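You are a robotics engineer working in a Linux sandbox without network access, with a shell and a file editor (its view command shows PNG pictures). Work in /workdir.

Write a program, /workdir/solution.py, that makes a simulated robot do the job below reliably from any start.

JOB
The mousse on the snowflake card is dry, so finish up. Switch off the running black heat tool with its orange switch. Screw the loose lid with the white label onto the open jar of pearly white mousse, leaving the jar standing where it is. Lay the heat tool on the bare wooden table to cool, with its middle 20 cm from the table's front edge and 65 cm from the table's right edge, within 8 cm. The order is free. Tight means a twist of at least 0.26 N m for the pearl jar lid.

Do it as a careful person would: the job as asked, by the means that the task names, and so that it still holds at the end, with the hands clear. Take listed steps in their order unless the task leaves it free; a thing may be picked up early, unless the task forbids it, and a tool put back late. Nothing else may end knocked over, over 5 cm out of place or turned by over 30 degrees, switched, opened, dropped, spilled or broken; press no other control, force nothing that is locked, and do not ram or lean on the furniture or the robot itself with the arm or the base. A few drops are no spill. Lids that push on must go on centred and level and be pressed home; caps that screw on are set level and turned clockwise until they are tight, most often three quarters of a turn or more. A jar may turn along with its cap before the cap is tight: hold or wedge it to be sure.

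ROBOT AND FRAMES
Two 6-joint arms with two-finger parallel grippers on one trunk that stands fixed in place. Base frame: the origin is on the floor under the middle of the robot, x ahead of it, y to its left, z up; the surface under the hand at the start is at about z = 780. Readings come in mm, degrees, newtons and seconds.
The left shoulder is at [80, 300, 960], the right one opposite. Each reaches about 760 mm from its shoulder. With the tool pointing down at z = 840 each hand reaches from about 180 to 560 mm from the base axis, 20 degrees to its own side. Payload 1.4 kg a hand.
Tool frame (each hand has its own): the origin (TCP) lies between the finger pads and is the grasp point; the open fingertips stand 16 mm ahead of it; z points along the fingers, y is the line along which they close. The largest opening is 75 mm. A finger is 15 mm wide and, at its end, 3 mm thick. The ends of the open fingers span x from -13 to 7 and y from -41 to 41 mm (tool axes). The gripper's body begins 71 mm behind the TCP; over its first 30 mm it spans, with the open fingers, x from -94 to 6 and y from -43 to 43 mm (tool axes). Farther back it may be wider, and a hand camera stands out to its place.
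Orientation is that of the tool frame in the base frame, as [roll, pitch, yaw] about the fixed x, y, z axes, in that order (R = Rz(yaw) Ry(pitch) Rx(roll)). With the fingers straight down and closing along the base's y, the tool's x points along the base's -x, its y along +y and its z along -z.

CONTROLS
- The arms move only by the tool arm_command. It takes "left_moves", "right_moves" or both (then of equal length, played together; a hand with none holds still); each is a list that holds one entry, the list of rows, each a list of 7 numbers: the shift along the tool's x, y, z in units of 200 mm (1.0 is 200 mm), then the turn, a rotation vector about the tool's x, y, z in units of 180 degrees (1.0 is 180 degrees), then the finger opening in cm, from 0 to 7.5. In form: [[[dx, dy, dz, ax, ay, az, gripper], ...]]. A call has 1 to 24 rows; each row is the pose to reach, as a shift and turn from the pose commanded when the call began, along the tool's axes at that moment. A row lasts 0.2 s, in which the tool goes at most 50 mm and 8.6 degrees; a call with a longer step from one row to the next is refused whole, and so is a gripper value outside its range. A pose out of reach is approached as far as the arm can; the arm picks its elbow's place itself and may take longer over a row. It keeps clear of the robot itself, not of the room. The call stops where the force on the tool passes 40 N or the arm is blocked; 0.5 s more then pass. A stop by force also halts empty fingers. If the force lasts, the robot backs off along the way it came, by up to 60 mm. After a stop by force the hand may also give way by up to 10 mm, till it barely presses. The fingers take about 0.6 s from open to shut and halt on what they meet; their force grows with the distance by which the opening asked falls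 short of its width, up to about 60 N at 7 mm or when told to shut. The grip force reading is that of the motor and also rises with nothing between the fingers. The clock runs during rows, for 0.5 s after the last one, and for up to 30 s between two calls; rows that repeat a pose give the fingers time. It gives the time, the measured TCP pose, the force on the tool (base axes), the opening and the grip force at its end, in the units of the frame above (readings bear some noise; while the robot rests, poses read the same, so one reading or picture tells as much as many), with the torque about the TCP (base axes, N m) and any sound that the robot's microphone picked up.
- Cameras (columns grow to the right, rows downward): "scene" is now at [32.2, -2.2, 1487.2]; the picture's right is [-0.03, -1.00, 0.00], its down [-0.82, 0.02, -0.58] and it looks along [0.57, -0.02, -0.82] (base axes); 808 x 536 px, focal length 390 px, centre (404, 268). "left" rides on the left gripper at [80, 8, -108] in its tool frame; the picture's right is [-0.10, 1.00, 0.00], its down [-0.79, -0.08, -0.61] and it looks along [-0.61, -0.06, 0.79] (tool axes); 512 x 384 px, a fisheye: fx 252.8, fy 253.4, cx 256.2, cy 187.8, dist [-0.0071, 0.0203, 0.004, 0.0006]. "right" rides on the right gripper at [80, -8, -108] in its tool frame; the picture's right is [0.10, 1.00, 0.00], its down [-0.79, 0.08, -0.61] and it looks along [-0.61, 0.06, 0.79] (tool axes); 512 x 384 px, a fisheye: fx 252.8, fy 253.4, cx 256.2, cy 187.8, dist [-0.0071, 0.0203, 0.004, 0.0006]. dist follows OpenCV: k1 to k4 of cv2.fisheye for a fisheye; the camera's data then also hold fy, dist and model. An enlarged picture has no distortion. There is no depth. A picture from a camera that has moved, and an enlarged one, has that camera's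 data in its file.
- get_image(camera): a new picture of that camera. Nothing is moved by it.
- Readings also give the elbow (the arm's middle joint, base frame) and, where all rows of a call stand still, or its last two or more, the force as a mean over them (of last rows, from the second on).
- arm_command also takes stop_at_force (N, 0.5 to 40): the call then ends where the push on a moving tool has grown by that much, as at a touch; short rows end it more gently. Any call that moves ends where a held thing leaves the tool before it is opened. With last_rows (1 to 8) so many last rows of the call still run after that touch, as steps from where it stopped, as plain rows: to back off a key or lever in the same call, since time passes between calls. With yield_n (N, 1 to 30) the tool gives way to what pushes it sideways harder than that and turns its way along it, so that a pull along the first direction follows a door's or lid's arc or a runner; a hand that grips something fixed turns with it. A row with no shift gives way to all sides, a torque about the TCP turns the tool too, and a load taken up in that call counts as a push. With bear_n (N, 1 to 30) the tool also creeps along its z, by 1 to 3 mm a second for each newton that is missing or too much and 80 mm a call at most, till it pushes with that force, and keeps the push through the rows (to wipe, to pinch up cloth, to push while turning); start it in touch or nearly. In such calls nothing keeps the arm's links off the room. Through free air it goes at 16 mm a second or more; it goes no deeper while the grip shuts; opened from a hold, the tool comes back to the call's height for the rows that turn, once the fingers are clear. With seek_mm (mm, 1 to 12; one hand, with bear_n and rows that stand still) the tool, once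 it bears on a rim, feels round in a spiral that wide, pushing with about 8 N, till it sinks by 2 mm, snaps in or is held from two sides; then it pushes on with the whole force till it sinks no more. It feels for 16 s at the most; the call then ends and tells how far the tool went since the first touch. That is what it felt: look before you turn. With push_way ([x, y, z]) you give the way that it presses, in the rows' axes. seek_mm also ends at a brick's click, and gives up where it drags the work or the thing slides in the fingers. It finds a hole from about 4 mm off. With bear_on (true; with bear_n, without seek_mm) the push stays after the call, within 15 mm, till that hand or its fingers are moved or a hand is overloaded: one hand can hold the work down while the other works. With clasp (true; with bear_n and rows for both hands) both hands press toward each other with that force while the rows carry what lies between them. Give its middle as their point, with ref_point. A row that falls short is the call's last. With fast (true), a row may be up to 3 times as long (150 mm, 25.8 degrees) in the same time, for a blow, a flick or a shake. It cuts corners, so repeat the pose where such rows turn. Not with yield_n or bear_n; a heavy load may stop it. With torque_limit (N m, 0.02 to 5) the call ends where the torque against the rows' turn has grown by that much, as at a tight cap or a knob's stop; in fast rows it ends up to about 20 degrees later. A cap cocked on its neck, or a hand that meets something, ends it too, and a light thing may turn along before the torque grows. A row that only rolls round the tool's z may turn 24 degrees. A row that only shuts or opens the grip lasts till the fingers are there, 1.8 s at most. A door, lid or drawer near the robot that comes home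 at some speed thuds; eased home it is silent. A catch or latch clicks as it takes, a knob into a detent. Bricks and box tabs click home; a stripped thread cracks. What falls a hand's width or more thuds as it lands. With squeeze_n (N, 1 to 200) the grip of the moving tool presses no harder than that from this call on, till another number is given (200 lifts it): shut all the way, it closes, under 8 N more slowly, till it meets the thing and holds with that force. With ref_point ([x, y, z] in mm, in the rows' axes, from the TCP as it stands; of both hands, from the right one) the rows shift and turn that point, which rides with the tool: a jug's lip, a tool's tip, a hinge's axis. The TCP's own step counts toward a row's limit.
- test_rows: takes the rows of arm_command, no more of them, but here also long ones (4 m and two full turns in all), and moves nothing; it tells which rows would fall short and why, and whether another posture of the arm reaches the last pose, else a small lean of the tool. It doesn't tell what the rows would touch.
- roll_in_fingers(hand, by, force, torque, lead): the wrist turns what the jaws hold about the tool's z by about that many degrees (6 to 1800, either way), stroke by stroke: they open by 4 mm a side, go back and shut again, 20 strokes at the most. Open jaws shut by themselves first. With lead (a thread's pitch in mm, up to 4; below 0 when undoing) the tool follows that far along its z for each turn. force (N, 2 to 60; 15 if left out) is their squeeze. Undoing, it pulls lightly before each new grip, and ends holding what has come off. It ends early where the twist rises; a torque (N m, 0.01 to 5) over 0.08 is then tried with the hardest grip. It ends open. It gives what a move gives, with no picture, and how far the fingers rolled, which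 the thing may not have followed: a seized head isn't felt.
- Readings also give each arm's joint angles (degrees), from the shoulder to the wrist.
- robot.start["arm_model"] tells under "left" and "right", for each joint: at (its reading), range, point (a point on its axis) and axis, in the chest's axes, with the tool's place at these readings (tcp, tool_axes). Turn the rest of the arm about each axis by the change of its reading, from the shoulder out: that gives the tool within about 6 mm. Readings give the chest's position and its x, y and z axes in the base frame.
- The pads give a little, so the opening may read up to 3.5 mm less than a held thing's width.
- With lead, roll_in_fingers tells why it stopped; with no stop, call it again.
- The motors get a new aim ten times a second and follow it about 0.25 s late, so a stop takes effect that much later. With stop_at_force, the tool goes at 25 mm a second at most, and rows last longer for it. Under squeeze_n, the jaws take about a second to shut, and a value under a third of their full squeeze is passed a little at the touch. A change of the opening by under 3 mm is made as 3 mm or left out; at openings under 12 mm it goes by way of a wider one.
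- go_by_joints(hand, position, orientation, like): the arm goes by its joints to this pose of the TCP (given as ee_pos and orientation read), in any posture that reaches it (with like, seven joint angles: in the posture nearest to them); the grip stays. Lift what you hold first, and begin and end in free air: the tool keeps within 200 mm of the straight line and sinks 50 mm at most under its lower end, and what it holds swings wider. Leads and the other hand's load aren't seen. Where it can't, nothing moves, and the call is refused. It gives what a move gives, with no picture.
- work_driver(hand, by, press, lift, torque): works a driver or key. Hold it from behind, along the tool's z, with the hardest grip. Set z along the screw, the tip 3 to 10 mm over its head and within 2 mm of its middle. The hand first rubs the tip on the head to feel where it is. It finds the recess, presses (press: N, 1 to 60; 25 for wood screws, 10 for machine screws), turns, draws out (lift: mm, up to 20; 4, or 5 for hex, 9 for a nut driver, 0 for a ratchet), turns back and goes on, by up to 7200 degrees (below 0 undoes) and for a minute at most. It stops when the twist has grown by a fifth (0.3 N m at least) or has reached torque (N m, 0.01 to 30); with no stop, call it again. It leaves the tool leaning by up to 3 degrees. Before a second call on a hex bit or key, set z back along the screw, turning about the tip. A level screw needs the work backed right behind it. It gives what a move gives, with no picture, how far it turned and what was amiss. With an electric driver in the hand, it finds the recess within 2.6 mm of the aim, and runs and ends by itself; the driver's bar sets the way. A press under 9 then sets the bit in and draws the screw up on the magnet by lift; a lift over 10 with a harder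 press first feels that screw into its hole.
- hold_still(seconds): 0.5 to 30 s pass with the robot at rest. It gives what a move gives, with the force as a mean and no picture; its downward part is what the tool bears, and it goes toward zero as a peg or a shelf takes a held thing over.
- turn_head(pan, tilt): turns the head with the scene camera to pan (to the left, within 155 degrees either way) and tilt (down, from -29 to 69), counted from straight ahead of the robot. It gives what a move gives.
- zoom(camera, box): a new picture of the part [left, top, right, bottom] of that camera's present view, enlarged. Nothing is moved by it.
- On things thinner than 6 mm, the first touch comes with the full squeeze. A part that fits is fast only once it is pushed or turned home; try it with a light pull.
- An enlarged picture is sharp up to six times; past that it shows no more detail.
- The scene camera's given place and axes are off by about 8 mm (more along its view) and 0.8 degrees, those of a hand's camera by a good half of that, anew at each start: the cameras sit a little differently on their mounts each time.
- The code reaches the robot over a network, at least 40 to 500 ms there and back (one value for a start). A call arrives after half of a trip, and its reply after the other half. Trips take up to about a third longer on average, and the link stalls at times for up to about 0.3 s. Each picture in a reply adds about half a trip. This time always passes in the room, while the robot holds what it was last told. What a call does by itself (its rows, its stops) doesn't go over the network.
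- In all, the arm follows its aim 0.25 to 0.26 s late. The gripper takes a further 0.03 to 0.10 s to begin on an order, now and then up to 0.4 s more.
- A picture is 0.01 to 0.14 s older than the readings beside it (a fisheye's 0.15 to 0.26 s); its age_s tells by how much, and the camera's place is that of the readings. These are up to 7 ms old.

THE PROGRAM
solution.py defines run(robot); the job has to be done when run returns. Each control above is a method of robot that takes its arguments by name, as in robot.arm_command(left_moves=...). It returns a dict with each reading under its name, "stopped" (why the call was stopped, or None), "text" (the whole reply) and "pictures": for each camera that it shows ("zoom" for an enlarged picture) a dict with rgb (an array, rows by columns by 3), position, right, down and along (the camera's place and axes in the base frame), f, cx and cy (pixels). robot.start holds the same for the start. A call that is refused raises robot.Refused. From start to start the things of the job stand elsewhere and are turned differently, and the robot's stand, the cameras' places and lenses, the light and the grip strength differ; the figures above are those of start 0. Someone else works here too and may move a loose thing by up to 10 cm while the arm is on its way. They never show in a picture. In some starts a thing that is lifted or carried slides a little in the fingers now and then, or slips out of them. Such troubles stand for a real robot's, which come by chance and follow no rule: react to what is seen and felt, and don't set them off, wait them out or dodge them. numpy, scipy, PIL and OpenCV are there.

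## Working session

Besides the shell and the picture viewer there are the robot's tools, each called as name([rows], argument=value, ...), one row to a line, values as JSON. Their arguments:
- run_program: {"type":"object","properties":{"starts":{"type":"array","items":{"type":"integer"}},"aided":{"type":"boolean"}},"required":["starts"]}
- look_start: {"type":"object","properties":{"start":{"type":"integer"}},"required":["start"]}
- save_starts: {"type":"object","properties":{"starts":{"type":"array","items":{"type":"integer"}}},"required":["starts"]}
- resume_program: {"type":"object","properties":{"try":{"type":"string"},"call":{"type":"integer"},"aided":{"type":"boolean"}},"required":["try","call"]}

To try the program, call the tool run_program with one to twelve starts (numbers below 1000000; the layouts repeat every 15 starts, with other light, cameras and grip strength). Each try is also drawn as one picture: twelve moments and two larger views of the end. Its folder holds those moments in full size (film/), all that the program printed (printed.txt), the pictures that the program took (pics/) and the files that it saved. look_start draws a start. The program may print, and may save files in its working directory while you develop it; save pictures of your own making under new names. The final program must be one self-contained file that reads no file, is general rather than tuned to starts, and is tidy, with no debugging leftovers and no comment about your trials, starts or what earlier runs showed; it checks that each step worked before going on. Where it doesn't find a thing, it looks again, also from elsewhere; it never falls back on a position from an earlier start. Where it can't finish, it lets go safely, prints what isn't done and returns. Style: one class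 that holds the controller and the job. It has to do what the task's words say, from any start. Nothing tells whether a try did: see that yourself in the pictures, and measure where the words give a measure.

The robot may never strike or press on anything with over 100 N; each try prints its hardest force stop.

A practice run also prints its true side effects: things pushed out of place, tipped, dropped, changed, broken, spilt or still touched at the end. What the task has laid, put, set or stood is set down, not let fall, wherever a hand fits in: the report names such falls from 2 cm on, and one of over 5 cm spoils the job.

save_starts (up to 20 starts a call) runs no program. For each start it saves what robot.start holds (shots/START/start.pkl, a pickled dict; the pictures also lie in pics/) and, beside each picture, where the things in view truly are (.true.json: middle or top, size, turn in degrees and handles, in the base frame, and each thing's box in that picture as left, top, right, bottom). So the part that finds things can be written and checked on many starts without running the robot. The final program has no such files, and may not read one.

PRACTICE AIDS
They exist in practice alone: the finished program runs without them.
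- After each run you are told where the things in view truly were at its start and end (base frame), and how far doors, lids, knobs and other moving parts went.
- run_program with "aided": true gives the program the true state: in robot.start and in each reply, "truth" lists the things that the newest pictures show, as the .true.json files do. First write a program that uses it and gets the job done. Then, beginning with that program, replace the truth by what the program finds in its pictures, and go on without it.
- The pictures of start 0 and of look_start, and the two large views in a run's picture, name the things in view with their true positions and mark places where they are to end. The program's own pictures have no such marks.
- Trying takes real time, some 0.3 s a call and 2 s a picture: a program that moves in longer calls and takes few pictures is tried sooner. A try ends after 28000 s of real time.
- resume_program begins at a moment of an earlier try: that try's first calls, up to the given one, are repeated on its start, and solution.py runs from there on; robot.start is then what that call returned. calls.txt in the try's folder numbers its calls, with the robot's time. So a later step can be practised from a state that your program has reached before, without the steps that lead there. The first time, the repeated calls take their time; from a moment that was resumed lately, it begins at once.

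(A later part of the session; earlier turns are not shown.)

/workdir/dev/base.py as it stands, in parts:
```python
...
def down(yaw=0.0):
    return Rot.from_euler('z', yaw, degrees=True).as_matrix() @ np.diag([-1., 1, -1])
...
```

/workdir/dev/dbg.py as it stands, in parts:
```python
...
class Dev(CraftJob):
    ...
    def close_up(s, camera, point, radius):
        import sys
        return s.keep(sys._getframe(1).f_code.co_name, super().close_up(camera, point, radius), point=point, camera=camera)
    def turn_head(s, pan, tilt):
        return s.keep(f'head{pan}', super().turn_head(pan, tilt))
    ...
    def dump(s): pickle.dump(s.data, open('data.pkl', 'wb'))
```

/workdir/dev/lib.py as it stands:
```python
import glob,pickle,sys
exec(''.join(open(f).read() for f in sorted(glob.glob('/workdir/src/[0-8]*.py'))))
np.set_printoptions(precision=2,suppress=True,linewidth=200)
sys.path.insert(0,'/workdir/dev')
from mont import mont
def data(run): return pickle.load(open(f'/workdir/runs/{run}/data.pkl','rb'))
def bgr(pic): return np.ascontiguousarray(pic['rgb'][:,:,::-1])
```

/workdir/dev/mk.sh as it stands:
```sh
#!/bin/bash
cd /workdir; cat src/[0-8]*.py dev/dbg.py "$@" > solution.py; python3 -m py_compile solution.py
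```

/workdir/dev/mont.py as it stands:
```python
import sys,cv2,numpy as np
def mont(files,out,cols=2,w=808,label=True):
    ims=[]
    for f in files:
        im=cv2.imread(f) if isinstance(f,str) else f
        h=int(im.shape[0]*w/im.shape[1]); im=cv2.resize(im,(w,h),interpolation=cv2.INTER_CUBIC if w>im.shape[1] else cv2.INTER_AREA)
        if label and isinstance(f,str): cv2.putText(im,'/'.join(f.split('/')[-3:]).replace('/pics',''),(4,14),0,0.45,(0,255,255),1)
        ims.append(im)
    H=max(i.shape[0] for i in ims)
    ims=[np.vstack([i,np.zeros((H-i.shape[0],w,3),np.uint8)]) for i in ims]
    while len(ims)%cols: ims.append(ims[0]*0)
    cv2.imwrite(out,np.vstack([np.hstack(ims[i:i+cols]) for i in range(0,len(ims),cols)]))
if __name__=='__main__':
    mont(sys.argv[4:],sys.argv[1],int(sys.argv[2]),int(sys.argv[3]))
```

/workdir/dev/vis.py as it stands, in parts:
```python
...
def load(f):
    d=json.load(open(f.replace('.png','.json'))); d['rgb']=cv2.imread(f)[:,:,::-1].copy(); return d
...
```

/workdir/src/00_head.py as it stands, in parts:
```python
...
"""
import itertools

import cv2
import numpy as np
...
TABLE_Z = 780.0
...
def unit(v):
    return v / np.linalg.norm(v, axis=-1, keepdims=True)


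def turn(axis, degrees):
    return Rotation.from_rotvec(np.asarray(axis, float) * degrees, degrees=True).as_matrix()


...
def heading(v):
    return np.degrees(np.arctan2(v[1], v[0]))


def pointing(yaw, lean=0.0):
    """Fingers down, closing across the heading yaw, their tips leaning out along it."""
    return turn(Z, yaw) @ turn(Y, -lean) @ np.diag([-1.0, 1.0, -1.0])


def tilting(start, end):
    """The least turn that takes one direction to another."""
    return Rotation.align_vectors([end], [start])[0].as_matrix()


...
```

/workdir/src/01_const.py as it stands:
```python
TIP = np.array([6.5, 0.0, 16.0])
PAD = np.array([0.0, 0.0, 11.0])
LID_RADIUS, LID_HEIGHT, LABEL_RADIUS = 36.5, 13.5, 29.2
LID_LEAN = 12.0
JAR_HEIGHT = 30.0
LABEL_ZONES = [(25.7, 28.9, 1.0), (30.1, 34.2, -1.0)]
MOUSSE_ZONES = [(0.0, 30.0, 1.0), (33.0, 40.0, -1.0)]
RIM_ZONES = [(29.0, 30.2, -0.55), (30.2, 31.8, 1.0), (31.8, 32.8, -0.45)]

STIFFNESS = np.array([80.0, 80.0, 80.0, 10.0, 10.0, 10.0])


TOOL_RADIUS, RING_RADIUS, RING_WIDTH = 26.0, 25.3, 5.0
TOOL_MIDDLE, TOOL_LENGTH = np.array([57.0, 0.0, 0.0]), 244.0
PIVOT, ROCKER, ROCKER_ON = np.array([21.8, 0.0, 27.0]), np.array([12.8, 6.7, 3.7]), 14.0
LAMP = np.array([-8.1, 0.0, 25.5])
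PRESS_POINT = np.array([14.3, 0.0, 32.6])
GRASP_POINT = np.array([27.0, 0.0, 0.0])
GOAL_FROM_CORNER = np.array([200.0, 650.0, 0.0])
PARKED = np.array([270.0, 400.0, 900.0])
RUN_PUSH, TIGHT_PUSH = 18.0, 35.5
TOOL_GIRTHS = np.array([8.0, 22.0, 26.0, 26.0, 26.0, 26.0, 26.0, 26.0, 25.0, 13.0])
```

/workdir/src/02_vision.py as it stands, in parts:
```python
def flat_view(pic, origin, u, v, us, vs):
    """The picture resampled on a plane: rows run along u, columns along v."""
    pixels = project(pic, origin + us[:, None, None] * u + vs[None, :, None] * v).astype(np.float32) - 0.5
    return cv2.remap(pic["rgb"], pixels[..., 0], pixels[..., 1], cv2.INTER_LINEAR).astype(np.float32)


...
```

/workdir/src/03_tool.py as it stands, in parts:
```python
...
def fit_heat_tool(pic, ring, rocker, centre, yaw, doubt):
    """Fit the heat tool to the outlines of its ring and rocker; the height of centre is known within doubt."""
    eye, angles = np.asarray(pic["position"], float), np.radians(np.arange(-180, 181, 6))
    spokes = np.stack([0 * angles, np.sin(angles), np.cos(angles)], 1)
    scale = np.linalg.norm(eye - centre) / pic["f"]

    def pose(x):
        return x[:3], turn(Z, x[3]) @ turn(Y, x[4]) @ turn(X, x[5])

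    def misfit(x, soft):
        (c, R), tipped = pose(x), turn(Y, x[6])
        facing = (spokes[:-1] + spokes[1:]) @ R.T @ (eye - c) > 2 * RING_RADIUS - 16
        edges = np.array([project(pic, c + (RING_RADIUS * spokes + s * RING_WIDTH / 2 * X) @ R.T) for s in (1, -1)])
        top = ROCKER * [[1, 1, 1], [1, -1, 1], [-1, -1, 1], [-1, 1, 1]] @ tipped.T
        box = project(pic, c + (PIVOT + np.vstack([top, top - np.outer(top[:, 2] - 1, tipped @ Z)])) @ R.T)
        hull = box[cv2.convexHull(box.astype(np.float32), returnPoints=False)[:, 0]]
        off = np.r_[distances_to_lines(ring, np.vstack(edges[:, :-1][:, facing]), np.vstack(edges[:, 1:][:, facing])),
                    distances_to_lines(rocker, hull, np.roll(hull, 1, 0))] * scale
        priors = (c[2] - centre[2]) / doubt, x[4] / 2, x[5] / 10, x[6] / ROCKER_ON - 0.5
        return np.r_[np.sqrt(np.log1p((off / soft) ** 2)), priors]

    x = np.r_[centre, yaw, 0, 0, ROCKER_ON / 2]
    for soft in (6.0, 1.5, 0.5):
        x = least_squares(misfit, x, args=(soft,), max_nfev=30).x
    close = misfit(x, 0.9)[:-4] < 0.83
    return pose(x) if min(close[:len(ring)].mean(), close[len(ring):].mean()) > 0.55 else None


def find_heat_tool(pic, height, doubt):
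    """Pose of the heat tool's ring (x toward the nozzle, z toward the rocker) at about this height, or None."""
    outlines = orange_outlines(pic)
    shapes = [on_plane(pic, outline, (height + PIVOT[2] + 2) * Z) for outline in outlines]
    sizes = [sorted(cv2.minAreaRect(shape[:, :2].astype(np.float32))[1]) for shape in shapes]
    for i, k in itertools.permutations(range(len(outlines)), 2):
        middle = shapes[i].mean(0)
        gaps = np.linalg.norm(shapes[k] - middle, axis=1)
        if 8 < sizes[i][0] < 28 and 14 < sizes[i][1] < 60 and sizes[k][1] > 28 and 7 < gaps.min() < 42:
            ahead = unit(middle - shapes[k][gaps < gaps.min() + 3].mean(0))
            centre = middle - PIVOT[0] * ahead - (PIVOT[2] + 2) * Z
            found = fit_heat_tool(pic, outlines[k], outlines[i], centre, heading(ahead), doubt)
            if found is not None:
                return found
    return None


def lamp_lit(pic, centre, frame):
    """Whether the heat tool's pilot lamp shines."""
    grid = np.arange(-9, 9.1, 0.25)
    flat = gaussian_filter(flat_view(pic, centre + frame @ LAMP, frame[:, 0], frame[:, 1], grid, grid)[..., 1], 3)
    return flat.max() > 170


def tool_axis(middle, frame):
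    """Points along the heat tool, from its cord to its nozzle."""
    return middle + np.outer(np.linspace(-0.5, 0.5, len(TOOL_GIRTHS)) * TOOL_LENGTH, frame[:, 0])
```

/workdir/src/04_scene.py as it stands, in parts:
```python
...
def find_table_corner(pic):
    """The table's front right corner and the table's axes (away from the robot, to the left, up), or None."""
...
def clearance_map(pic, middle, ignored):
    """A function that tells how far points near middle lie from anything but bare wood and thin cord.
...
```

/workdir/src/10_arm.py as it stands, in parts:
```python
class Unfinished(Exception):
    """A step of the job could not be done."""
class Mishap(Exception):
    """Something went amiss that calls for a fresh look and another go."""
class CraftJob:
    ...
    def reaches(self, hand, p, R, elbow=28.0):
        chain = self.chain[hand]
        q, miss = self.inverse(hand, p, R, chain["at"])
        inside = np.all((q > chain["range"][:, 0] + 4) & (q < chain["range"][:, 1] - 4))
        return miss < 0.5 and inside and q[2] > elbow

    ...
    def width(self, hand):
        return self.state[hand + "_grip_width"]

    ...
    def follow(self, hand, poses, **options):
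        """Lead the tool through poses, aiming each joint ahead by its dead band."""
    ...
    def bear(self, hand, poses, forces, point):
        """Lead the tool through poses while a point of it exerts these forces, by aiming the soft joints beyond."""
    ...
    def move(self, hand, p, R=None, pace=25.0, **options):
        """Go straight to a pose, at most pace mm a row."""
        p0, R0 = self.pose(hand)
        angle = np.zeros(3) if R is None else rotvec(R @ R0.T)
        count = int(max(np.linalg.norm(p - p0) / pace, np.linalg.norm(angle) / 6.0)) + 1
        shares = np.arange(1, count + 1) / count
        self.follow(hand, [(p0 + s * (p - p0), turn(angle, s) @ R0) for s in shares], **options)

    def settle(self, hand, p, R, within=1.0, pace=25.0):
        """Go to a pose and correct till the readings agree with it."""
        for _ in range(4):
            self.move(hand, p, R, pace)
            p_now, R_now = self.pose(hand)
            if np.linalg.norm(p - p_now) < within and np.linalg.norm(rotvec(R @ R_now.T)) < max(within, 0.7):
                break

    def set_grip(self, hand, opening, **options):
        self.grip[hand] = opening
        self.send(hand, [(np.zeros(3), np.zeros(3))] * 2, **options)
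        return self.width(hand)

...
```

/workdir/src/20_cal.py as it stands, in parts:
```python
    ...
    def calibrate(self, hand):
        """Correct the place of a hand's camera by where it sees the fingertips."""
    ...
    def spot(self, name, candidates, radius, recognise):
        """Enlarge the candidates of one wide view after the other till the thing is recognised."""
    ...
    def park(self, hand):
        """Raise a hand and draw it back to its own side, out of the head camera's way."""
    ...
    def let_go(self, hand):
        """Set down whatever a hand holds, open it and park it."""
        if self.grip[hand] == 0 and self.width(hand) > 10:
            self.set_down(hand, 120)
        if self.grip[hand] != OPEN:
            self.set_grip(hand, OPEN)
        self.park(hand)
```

```bash
cd /workdir && python3 - <<'E'
p='/workdir/src/03_tool.py'; s=open(p).read()
s=s.replace("    return pose(x) if min(close[:len(ring)].mean(), close[len(ring):].mean()) > 0.55 else None",
"    if min(close[:len(ring)].mean(), close[len(ring):].mean()) < 0.55:\n        return None\n    return HeatTool(*pose(x), x[6], lamp_lit(pic, *pose(x)))")
s=s.replace('"""Pose of the heat tool\'s ring (x toward the nozzle, z toward the rocker) at about this height, or None."""','"""The heat tool, whose axis is expected at this height within doubt; or None."""')
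s=s.replace("grid = np.arange(-9, 9.1, 0.25)","grid = np.arange(-4, 4.1, 0.25)")
s='''

class HeatTool(NamedTuple):
    """The heat tool as seen: centre and axes (x to the nozzle, z to the rocker) of its orange ring."""
    centre: np.ndarray
    frame: np.ndarray
    rocker_angle: float
    running: bool

    def at(self, point):
        return self.centre + self.frame @ point
'''+s
open(p,'w').write(s)
p='/workdir/src/00_head.py'; s=open(p).read()
s=s.replace("import itertools\n","import itertools\nfrom typing import NamedTuple\n"); open(p,'w').write(s)
p='/workdir/src/01_const.py'; s=open(p).read()
s=s.replace("PRESS_POINT = np.array([14.3, 0.0, 32.6])","ROCKER_TOP = np.array([21.8, 0.0, 32.5])\nFINGER_END = np.array([1.0, 0.0, 16.0])"); open(p,'w').write(s)
E
cat > src/30_tool.py <<'E'

    # ---------------------------------------------------------------- the heat tool

    def spot_heat_tool(self):
        return self.spot("the heat tool", heat_tool_candidates, 75,
                         lambda pic, _: find_heat_tool(pic, TABLE_Z + TOOL_RADIUS + 3, 4))

    def handy_yaw(self, point, direction):
        """The heading of a line, taken the way round that suits the right arm at this point."""
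        azimuth = self.azimuth("right", point)
        return azimuth + (heading(direction) - azimuth + 90) % 180 - 90

    def waist_pose(self, tool, away):
        """The right hand's pose that straddles the heat tool, leaning as far as reach demands."""
        target = tool.at(WAIST)
        for lean in range(16, 50, 2):
            R = pointing(self.handy_yaw(target, tool.frame[:, 0]), lean)
            if self.reaches("right", target, R, 46):
                return target + away * unit(Z - R[:, 2]), R
        raise Unfinished("the heat tool is out of reach")

    def rocker_pose(self, tool, away):
        """The right hand's pose that has one fingertip flat on each end of the rocker."""
        R = tilting(Z, tool.frame[:, 2]) @ pointing(self.handy_yaw(tool.centre, tool.frame[:, 1]))
        R = turn(tool.frame[:, 1], -2.0 * np.sign(tool.rocker_angle)) @ R
        p = tool.at(ROCKER_TOP + away * Z) - R @ FINGER_END
        if not self.reaches("right", p, R):
            raise Unfinished("the switch is out of reach")
        return p, R

    def look_at_heat_tool(self, tool):
        for radius in (55, 130):
            found = find_heat_tool(self.close_up("right", tool.at(PIVOT / 2), radius), tool.centre[2], 20)
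            if found is not None:
                return found
        raise Mishap("the hand's camera doesn't show the heat tool")

    def home_in(self, tool, pose, distances):
        """Come nearer to a pose at the heat tool by steps, following the tool with the hand's camera."""
        for away in distances:
            for _ in range(3):
                self.settle("right", *pose(tool, away), within=away / 12)
                before, tool = tool, self.look_at_heat_tool(tool)
                if np.linalg.norm(tool.centre - before.centre) < away / 4:
                    break
        return tool

    def level_rocker(self, tool, push):
        """Press the rocker into its middle position; the second fingertip keeps it from going beyond."""
        self.settle("right", *self.rocker_pose(tool, 6), within=1.0, pace=5)
        p, R = self.rocker_pose(tool, 1.5)
        way = -tool.frame @ turn(Y, 6.0 * np.sign(tool.rocker_angle)) @ Z
        self.bear("right", [(p, R)] * 2, np.outer([1.0, 2.0], way), FINGER_END)
        self.bear("right", [(p, R)] * 5, np.outer(np.linspace(2, push, 6)[1:], way), FINGER_END)
        self.bear("right", [(p, R)] * 5, np.outer(np.linspace(push, 0, 6)[1:], way), FINGER_END)
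        self.move("right", *self.rocker_pose(tool, 22), pace=8)

    def switch_off(self):
        """One go at switching the heat tool off; True if it is seen to be off."""
        tool = self.spot_heat_tool()
        if not tool.running:
            return True
        self.calibrate("right")
        self.move("right", *self.rocker_pose(tool, 80))
        self.set_grip("right", 1.4)
        tool = self.home_in(tool, self.rocker_pose, (50,))
        for push in (12, 16, 21, 26, 32):
            tool = self.home_in(tool, self.rocker_pose, (22,))
            if not tool.running:
                break
            self.level_rocker(tool, push)
        self.let_go("right")
        return False

    def find_goal(self):
        """The place on the table where the heat tool's middle belongs."""
        for pan, tilt in ((-45, 48), (-60, 42), (-30, 55)):
            found = find_table_corner(self.turn_head(pan, tilt))
            if found is not None:
                return found[0] + found[1] @ GOAL_FROM_CORNER
        raise Unfinished("the table's edges are not to be seen")

    def choose_bed(self, goal, room, frame, R):
        """The place near the goal, and the turn of the heat tool, that leave the most bare wood round it."""
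        beds = []
        for angle in range(-90, 91, 6):
            turned = turn(Z, angle)
            if all(self.reaches("right", goal + turned @ frame @ (WAIST - TOOL_MIDDLE) + height * Z, turned @ R)
                   for height in (20, 90)):
                for shift in itertools.product((-20, -10, 0, 10, 20), (-20, -10, 0, 10, 20), (0,)):
                    gaps = room(tool_axis(goal + shift, turned @ frame)) - TOOL_GIRTHS
                    cost = np.sum((45 - gaps).clip(0) ** 2) + 0.6 * np.sum(np.square(shift)) + 2 * abs(angle)
                    beds.append((cost, goal + shift, angle))
        if not beds:
            raise Unfinished("the heat tool's place is out of reach")
        return min(beds, key=lambda bed: bed[0])[1:]

    def carry_heat_tool(self, tool, goal, room):
        """Take the heat tool by its waist, carry it low over the table and set it down."""
        self.move("right", *self.waist_pose(tool, 120))
        tool = self.home_in(tool, self.waist_pose, (85, 45))
        p, R = self.waist_pose(tool, 0)
        bed, angle = self.choose_bed(goal, room, tool.frame, R)
        self.settle("right", p, R, within=2.5, pace=8)
        if abs(self.set_grip("right", 0, squeeze_n=55) - 2 * TOOL_RADIUS + 3) > 7:
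            raise Mishap("the fingers missed the heat tool")
        p, R = self.pose("right")
        middle = tool.at(TOOL_MIDDLE)
        self.settle("right", p + 20 * Z, R, within=3, pace=4)
        shift = (bed - middle) * [1, 1, 0]
        shares = np.linspace(0, 1, int(max(np.linalg.norm(shift) / 12, abs(angle) / 3)) + 2)[1:]
        self.follow("right", [(middle + s * shift + 20 * Z + turn(Z, s * angle) @ (p - middle), turn(Z, s * angle) @ R)
                              for s in shares])
        if self.width("right") < 2 * TOOL_RADIUS - 15:
            raise Mishap("the heat tool slipped out of the fingers")
        self.let_go("right")

    def lay_heat_tool(self):
        """One go at laying the heat tool in its place; True if it is seen to lie there."""
        goal = self.find_goal()
        tool = self.spot_heat_tool()
        axis = tool_axis(tool.at(TOOL_MIDDLE), tool.frame)
        room = clearance_map(self.turn_head(-15, 58), goal, axis)
        if np.linalg.norm((tool.at(TOOL_MIDDLE) - goal)[:2]) < 55 and np.all(room(axis) > TOOL_GIRTHS):
            return True
        self.calibrate("right")
        self.carry_heat_tool(tool, goal, room)
        return False
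E
sed -i 's/GRASP_POINT/WAIST/' src/01_const.py
cat >> dev/dbg.py <<'E'
    def look_at_heat_tool(s, tool):
        t = super().look_at_heat_tool(tool); p, R = s.pose('right')
        print('    tool', t.centre, Rotation.from_matrix(t.frame).as_euler('ZYX', degrees=True), round(t.rocker_angle, 1), t.running, 'end', (p + R @ FINGER_END - t.centre) @ t.frame); return t
E
cat > dev/e8.py <<'E'
def run(robot):
    j = Dev(robot); j.verbose = lambda n: 'bear' in n or ('carry_heat_tool' in n and 'home_in' not in n)
    try:
        j.park('left'); j.park('right')
        for k in range(2):
            if j.lay_heat_tool(): print('laid'); break
        for k in range(2):
            if j.switch_off(): print('off'); break
    finally: j.dump()
E
dev/mk.sh dev/e8.py
```

```text
(no output)
```

run_program(starts=[8], aided=true)

```text
start 8: the program crashed; ended at 73 s after 52 calls; force stops 0; side effects: tool switch is still touched; picture: runs/014_start8/film.png
truly, at the start (base frame, mm): heat tool switch middle [617.0, -53.0, 841.0], turned to 14.0 degrees (shut 0.0, open 14.0); pearl mousse jar middle [477.0, 96.0, 795.0], turned -6.0 degrees; heat tool middle [641.0, -28.0, 813.0], turned 45.0 degrees; craft table middle [702.0, 50.0, 390.0], turned -90.0 degrees; pearl jar lid middle [440.0, 210.0, 787.0], turned -90.0 degrees; craft spatula middle [400.0, 454.0, 786.0], turned -90.0 degrees; plain teal card middle [595.0, 435.0, 780.0], its own corners [[536.0, 501.0, 780.0], [546.0, 361.0, 780.0], [654.0, 369.0, 780.0], [644.0, 509.0, 780.0]], 100% lying open; heat tool cord middle [655.0, -359.0, 788.0]; left tape strip middle [643.0, 54.0, 789.0], turned -90.0 degrees; heat tool plug middle [680.0, -525.0, 828.0], turned -90.0 degrees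; right tape strip middle [683.0, -82.0, 789.0], turned -90.0 degrees; white card middle [730.0, 440.0, 780.0], its own corners [[682.0, 514.0, 780.0], [670.0, 375.0, 780.0], [778.0, 366.0, 780.0], [790.0, 505.0, 780.0]], 100% lying open; wire stand middle [682.0, -52.0, 813.0], turned to 0.0 degrees (shut 0.0, open 65.0); teal snowflake card middle [712.0, 96.0, 787.0], its own corners [[625.0, 112.0, 787.0], [718.0, 7.0, 788.0], [798.0, 79.0, 787.0], [706.0, 184.0, 787.0]], 100% lying open; snowflake stencil middle [677.0, -7.0, 787.0], turned -84.0 degrees; glass craft mat middle [733.0, 41.0, 783.0], turned -90.0 degrees
truly, at the end (base frame, mm): heat tool switch middle [468.0, -201.0, 834.0], turned to 13.9 degrees (shut 0.0, open 14.0); pearl mousse jar middle [477.0, 96.0, 795.0], turned -6.0 degrees; heat tool middle [477.0, -168.0, 806.0], turned 76.0 degrees; craft table middle [702.0, 50.0, 390.0], turned -90.0 degrees; wire stand middle [524.0, -168.0, 807.0], turned to 0.0 degrees (shut 0.0, open 65.0); craft spatula middle [400.0, 454.0, 786.0], turned -90.0 degrees; right tape strip middle [683.0, -82.0, 789.0], turned -90.0 degrees; heat tool cord middle [632.0, -407.0, 788.0]; pearl jar lid middle [440.0, 210.0, 787.0], turned -90.0 degrees; snowflake stencil middle [677.0, -7.0, 787.0], turned -83.0 degrees; left tape strip middle [643.0, 54.0, 789.0], turned -90.0 degrees; plain teal card middle [595.0, 435.0, 780.0], its own corners [[536.0, 501.0, 780.0], [546.0, 361.0, 780.0], [654.0, 369.0, 780.0], [644.0, 509.0, 780.0]], 100% lying open; glass craft mat middle [733.0, 41.0, 783.0], turned -90.0 degrees; far tape strip middle [763.0, 15.0, 789.0], turned -90.0 degrees; teal snowflake card middle [710.0, 94.0, 788.0], its own corners [[624.0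, 113.0, 787.0], [714.0, 5.0, 788.0], [796.0, 75.0, 788.0], [706.0, 182.0, 787.0]], 100% lying open; heat tool plug middle [680.0, -525.0, 828.0], turned -90.0 degrees
truly, parts that move: heat tool switch turns from 0 (shut) to 14 (open) degrees: 14 at the start, 13.9 to 14 on the way, 13.9 at the end; wire stand turns from 0 (shut) to 65 (open) degrees: 0 at the start, 0 to 0.4 on the way, 0 at the end
1.1] 11.8 True end [25.5  1.3 27.2]
y_heat_tool/carry_heat_tool/settle r t 65.0 [ 456.4 -202.6  809.1] F [-0.2 -1.4  3. ] T [-5.  1.  2.] w 75.0 tool [468, -176, 806] 66.0 2 switch [455, -208, 834] 14.0  stand [514, -184, 804] -0.0  
y_heat_tool/carry_heat_tool/settle r t 65.9 [ 454.6 -202.   803.3] F [-1.6 -0.8  2.6] T [-3. -7. -9.] w 75.0 tool [467, -173, 806] 68.0 2 switch [455, -206, 834] 14.0  stand [514, -180, 804] -0.0  
y_heat_tool/carry_heat_tool/settle r t 69.6 [ 443.1 -203.   807.6] F [-0.6  0.5 -6.5] T [-11.  -1.   1.] w 53.0 tool [455, -172, 809] 71.0 4 switch [446, -205, 838] 14.0  stand [503, -175, 806] 0.4  
y_heat_tool/carry_heat_tool/settle r t 71.3 [ 451.5 -199.7  824.5] F [ 1.6 -0.4 -3.8] T [-3.  6.  7.] w 53.0 tool [463, -168, 826] 71.0 2 switch [453, -201, 854] 14.0  stand [511, -172, 825] 0.4  
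lay_heat_tool/carry_heat_tool r t 73.1 [ 470.2 -193.8  848.3] F [ 0.   0.6 -0.1] T [ 6. 11.  4.] w 12.9 tool [477, -168, 806] 76.0 1 switch [468, -201, 834] 13.9  stand [524, -168, 807] 0.0  stopped in row 6 (right hand): the held thing left the tool; the commanded pose is now the measured one
Traceback (most recent call last):
  File "solution.py", line 810, in run
    if j.lay_heat_tool(): print('laid'); break
       ~~~~~~~~~~~~~~~^^
  File "solution.py", line 762, in lay_heat_tool
    self.carry_heat_tool(tool, goal, room)
    ~~~~~~~~~~~~~~~~~~~~^^^^^^^^^^^^^^^^^^
  File "solution.py", line 747, in carry_heat_tool
    self.follow("right", [(middle + s * shift + 20 * Z + turn(Z, s * angle) @ (p - middle), turn(Z, s * angle) @ R)
    ~~~~~~~~~~~^^^^^^^^^^^^^^^^^^^^^^^^^^^^^^^^^^^^^^^^^^^^^^^^^^^^^^^^^^^^^^^^^^^^^^^^^^^^^^^^^^^^^^^^^^^^^^^^^^^^
  File "solution.py", line 512, in follow
    self.steer(hand, start, aims, 1, **options)
    ~~~~~~~~~~^^^^^^^^^^^^^^^^^^^^^^^^^^^^^^^^^
  File "solution.py", line 795, in steer
    try: super().steer(hand, *a, **k)
         ~~~~~~~~~~~~~^^^^^^^^^^^^^^^
  File "solution.py", line 501, in steer
    raise Mishap(f"the {hand} hand was stopped: {stopped}")
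<run_path>.Mishap: the right hand was stopped: stopped in row 6 (right hand): the held thing left the tool; the commanded pose is now the measured one
```

```bash
cd /workdir && cut -c1-230 runs/014_start8/printed.txt | head -32
```

```text
   table 0.238 0.083
lay_heat_tool/carry_heat_tool r t 15.2 [611.  -83.9 926. ] F [-12.9  -2.7  -1.6] T [ 1. -9.  0.] w 75.0 tool [641, -28, 813] 45.0 0 switch [617, -53, 841] 14.0  stand [682, -52, 813] 0.0  
    tool [601.1 -65.5 814. ] [46.5  1.6  0.2] 11.8 True end [ 12.9 -17.6  66.5]
    tool [602.8 -65.8 814.2] [47.   0.9  1.2] 8.2 True end [20.3  0.7 25.9]
y_heat_tool/carry_heat_tool/settle r t 21.5 [621.6 -45.7 816.7] F [-5.3 -2.   1.3] T [-7.  3. -2.] w 75.0 tool [641, -28, 813] 45.0 0 switch [617, -53, 841] 14.0  stand [682, -52, 813] 0.0  
y_heat_tool/carry_heat_tool/settle r t 22.5 [620.8 -46.4 811.8] F [-5.6 -1.5  1.1] T [-2.  3. -6.] w 75.0 tool [641, -28, 813] 45.0 0 switch [617, -53, 841] 14.0  stand [682, -52, 813] 0.0  
y_heat_tool/carry_heat_tool/settle r t 26.1 [617.3 -48.  814.3] F [-0.6 -0.3 -3.7] T [ 4. -7. -5.] w 51.5 tool [636, -28, 814] 45.0 1 switch [613, -53, 843] 14.0  stand [677, -52, 813] 0.0  
y_heat_tool/carry_heat_tool/settle r t 27.9 [616.3 -48.8 829.1] F [12.6  4.3 -2.2] T [-5. 11.  5.] w 51.5 tool [635, -30, 828] 45.0 2 switch [612, -54, 857] 14.0  stand [676, -54, 827] 0.0  
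y_heat_tool/carry_heat_tool/settle r t 29.3 [618.8 -49.2 824. ] F [-5.9 -2.9 -4.2] T [-4. -3. -1.] w 51.5 tool [637, -29, 824] 45.0 1 switch [613, -53, 852] 14.0  stand [678, -53, 823] 0.0  
y_heat_tool/carry_heat_tool/settle r t 30.6 [622.7 -45.2 833.9] F [ 3.8  1.  -3.7] T [-7.  4.  3.] w 51.5 tool [642, -26, 834] 45.0 0 switch [617, -51, 862] 14.0  stand [682, -50, 834] 0.0  
lay_heat_tool/carry_heat_tool r t 35.4 [ 456.7 -205.4  828.3] F [ 5.3  0.4 -4. ] T [-10.   1.   0.] w 51.5 tool [467, -180, 830] 64.0 1 switch [452, -211, 857] 14.0  stand [513, -189, 830] 0.0  
ol/carry_heat_tool/let_go/set_down r t 36.8 [ 451.7 -206.1  820.8] F [-0.7  0.  -0.7] T [-13.   9.   0.] w 51.5 tool [463, -181, 823] 64.0 0 switch [447, -212, 851] 14.0  stand [509, -190, 823] 0.0  
ol/carry_heat_tool/let_go/set_down r t 38.2 [ 449.3 -205.4  813.7] F [ 0.7  0.3 -1.4] T [-4.  8.  4.] w 51.5 tool [461, -181, 816] 64.0 0 switch [445, -212, 844] 14.0  stand [507, -191, 815] 0.0  
ol/carry_heat_tool/let_go/set_down r t 39.5 [ 447.6 -205.1  806.3] F [-0.9 -1.1  0.3] T [-6.  9.  2.] w 51.5 tool [459, -180, 808] 64.0 1 switch [444, -212, 836] 14.0  stand [505, -190, 808] 0.0  
ol/carry_heat_tool/let_go/set_down r t 40.9 [ 449.6 -204.9  803.6] F [-0.9 -0.4  2.1] T [-18.  15.   0.] w 51.5 tool [461, -180, 806] 64.0 1 switch [446, -211, 834] 14.0  stand [507, -190, 806] 0.0  
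ol/carry_heat_tool/let_go/set_down r t 42.3 [ 452.1 -204.   803.4] F [-2.3 -0.5  4.3] T [-28.  19.  -2.] w 51.5 tool [463, -179, 807] 64.0 1 switch [448, -211, 834] 14.0  stand [509, -188, 807] 0.0  
ol/carry_heat_tool/let_go/set_down r t 43.7 [ 455.1 -202.7  802.9] F [-3.2  0.   8.5] T [-31.  22.  -2.] w 51.5 tool [466, -177, 806] 64.0 1 switch [450, -209, 834] 14.0  stand [512, -187, 807] 0.0  
t_tool/carry_heat_tool/let_go/park r t 48.0 [ 421.8 -268.7  874.4] F [ 0.7  0.2 -2.8] T [-8.  0. -2.] w 75.0 tool [467, -177, 806] 65.0 0 switch [452, -209, 834] 14.0  stand [513, -186, 806] 0.0  
t_tool/carry_heat_tool/let_go/park r t 51.4 [ 271.1 -399.7  898.8] F [-1.5  0.6 -0.1] T [ 6. -3.  5.] w 75.0 tool [467, -177, 806] 65.0 0 switch [452, -209, 834] 14.0  stand [513, -186, 806] 0.0  
   table 0.24 0.085
lay_heat_tool/carry_heat_tool r t 59.6 [ 465.4 -226.5  919.3] F [-7.9 -2.  -1.5] T [ 0. -9. -4.] w 75.0 tool [467, -177, 806] 65.0 0 switch [452, -209, 834] 14.0  stand [513, -186, 806] 0.0  
    tool [ 442.8 -224.1  804. ] [65.2 -2.1  1. ] 17.3 True end [ 20.8 -17.9  65.4]
    tool [ 442.3 -225.3  803.9] [65.3 -0.8  1.1] 11.8 True end [25.5  1.3 27.2]
y_heat_tool/carry_heat_tool/settle r t 65.0 [ 456.4 -202.6  809.1] F [-0.2 -1.4  3. ] T [-5.  1.  2.] w 75.0 tool [468, -176, 806] 66.0 2 switch [455, -208, 834] 14.0  stand [514, -184, 804] -0.0  
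y_heat_tool/carry_heat_tool/settle r t 65.9 [ 454.6 -202.   803.3] F [-1.6 -0.8  2.6] T [-3. -7. -9.] w 75.0 tool [467, -173, 806] 68.0 2 switch [455, -206, 834] 14.0  stand [514, -180, 804] -0.0  
y_heat_tool/carry_heat_tool/settle r t 69.6 [ 443.1 -203.   807.6] F [-0.6  0.5 -6.5] T [-11.  -1.   1.] w 53.0 tool [455, -172, 809] 71.0 4 switch [446, -205, 838] 14.0  stand [503, -175, 806] 0.4  
y_heat_tool/carry_heat_tool/settle r t 71.3 [ 451.5 -199.7  824.5] F [ 1.6 -0.4 -3.8] T [-3.  6.  7.] w 53.0 tool [463, -168, 826] 71.0 2 switch [453, -201, 854] 14.0  stand [511, -172, 825] 0.4  
lay_heat_tool/carry_heat_tool r t 73.1 [ 470.2 -193.8  848.3] F [ 0.   0.6 -0.1] T [ 6. 11.  4.] w 12.9 tool [477, -168, 806] 76.0 1 switch [468, -201, 834] 13.9  stand [524, -168, 807] 0.0  stopped in row 6 (right hand): the held
Traceback (most recent call last):
```

View /workdir/runs/014_start8/film.png

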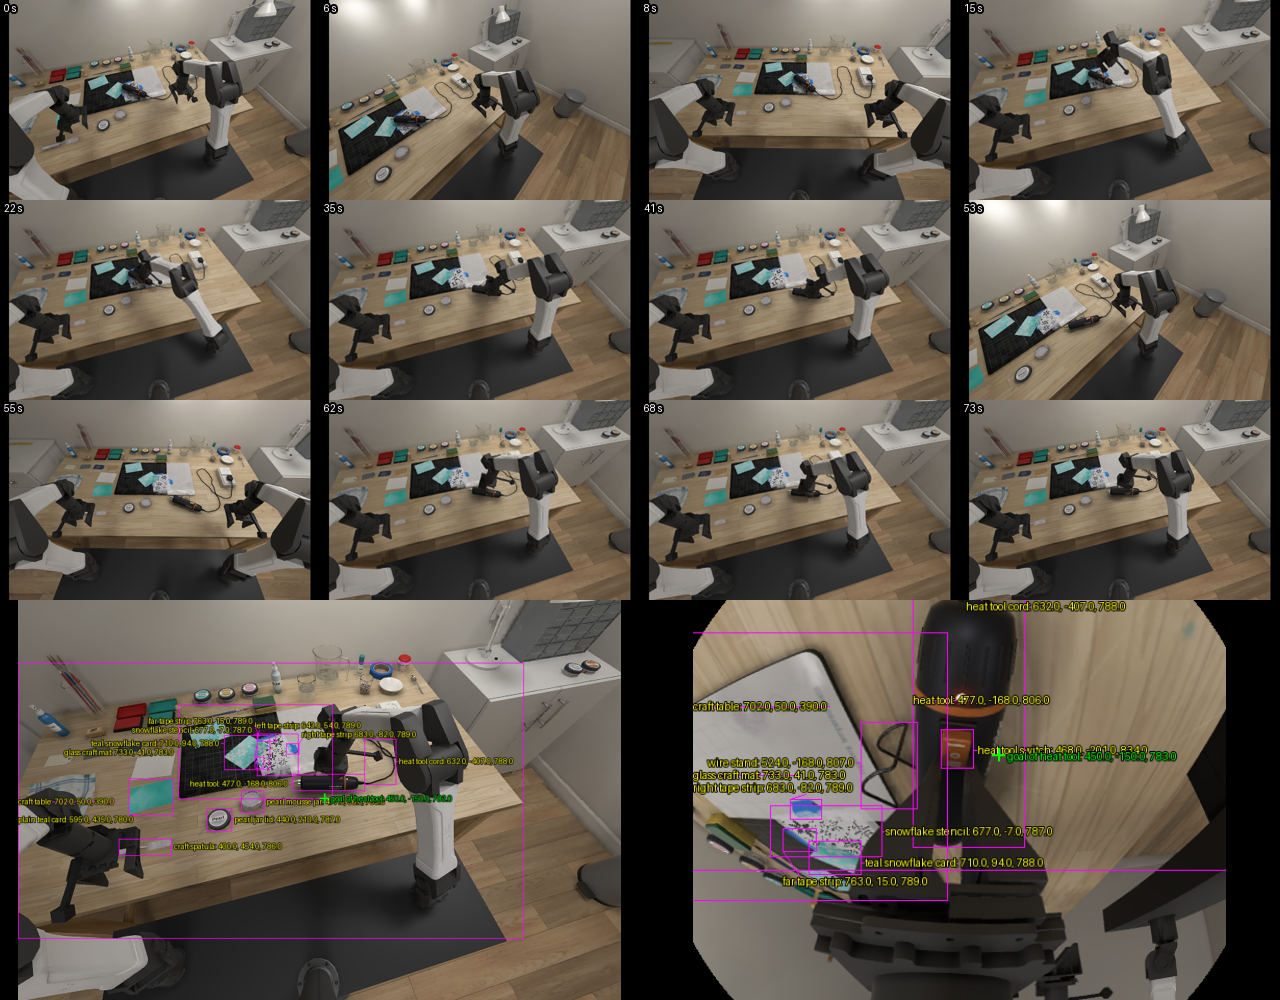

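```bash
cd /workdir && python3 - <<'E'
exec(open('/workdir/dev/lib.py').read())
d=data('014_start8'); print([(i,e['tag']) for i,e in enumerate(d)])
class Rb: start=pickle.load(open('shots/8/start.pkl','rb'))
j=CraftJob(Rb)
c,A=find_table_corner(d[0]['pic']); goal=c+A@GOAL_FROM_CORNER; print(goal)
tool=find_heat_tool(d[2]['pic'],809,4); print(tool.centre)
pic=d[3]['pic']; room=clearance_map(pic,goal,tool_axis(tool.at(TOOL_MIDDLE),tool.frame))
g=np.arange(300,-300,-1.5); P=goal+np.stack([*np.meshgrid(g,g,indexing='ij'),np.zeros((400,400))],-1)
mont([cv2.applyColorMap(np.clip(room(P)*2.5,0,255).astype(np.uint8),cv2.COLORMAP_JET),flat_view(pic,goal,X,Y,g,g)[...,::-1].astype(np.uint8)],'pics/m.png',2,400)
for G in ([450,-150],[350,-200],[450,-250],[400,-150]):
  for lean in (30,36,42):
    print(G,lean,''.join('#' if all(j.reaches('right',np.r_[G,z]-30*turn(Z,y)@X,pointing(y,lean)) for z in (800,870)) else '.' for y in range(45,140,5)))
E
```

```text
[(0, 'head-45'), (1, 'head0'), (2, 'spot'), (3, 'head-15'), (4, 'calibrate'), (5, 'look_at_heat_tool'), (6, 'look_at_heat_tool'), (7, 'head-45'), (8, 'head0'), (9, 'spot'), (10, 'head-15'), (11, 'look_at_heat_tool'), (12, 'look_at_heat_tool')]
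   table 0.238 0.083
[ 464. -180.  780.]
[620.53 -72.12 811.09]
[450, -150] 30 ################...
[450, -150] 36 ###############....
[450, -150] 42 ###############....
[350, -200] 30 ###############....
[350, -200] 36 ##############.....
[350, -200] 42 #############......
[450, -250] 30 #############......
[450, -250] 36 ############.......
[450, -250] 42 ############.......
[400, -150] 30 ################...
[400, -150] 36 ################...
[400, -150] 42 ###############....
```

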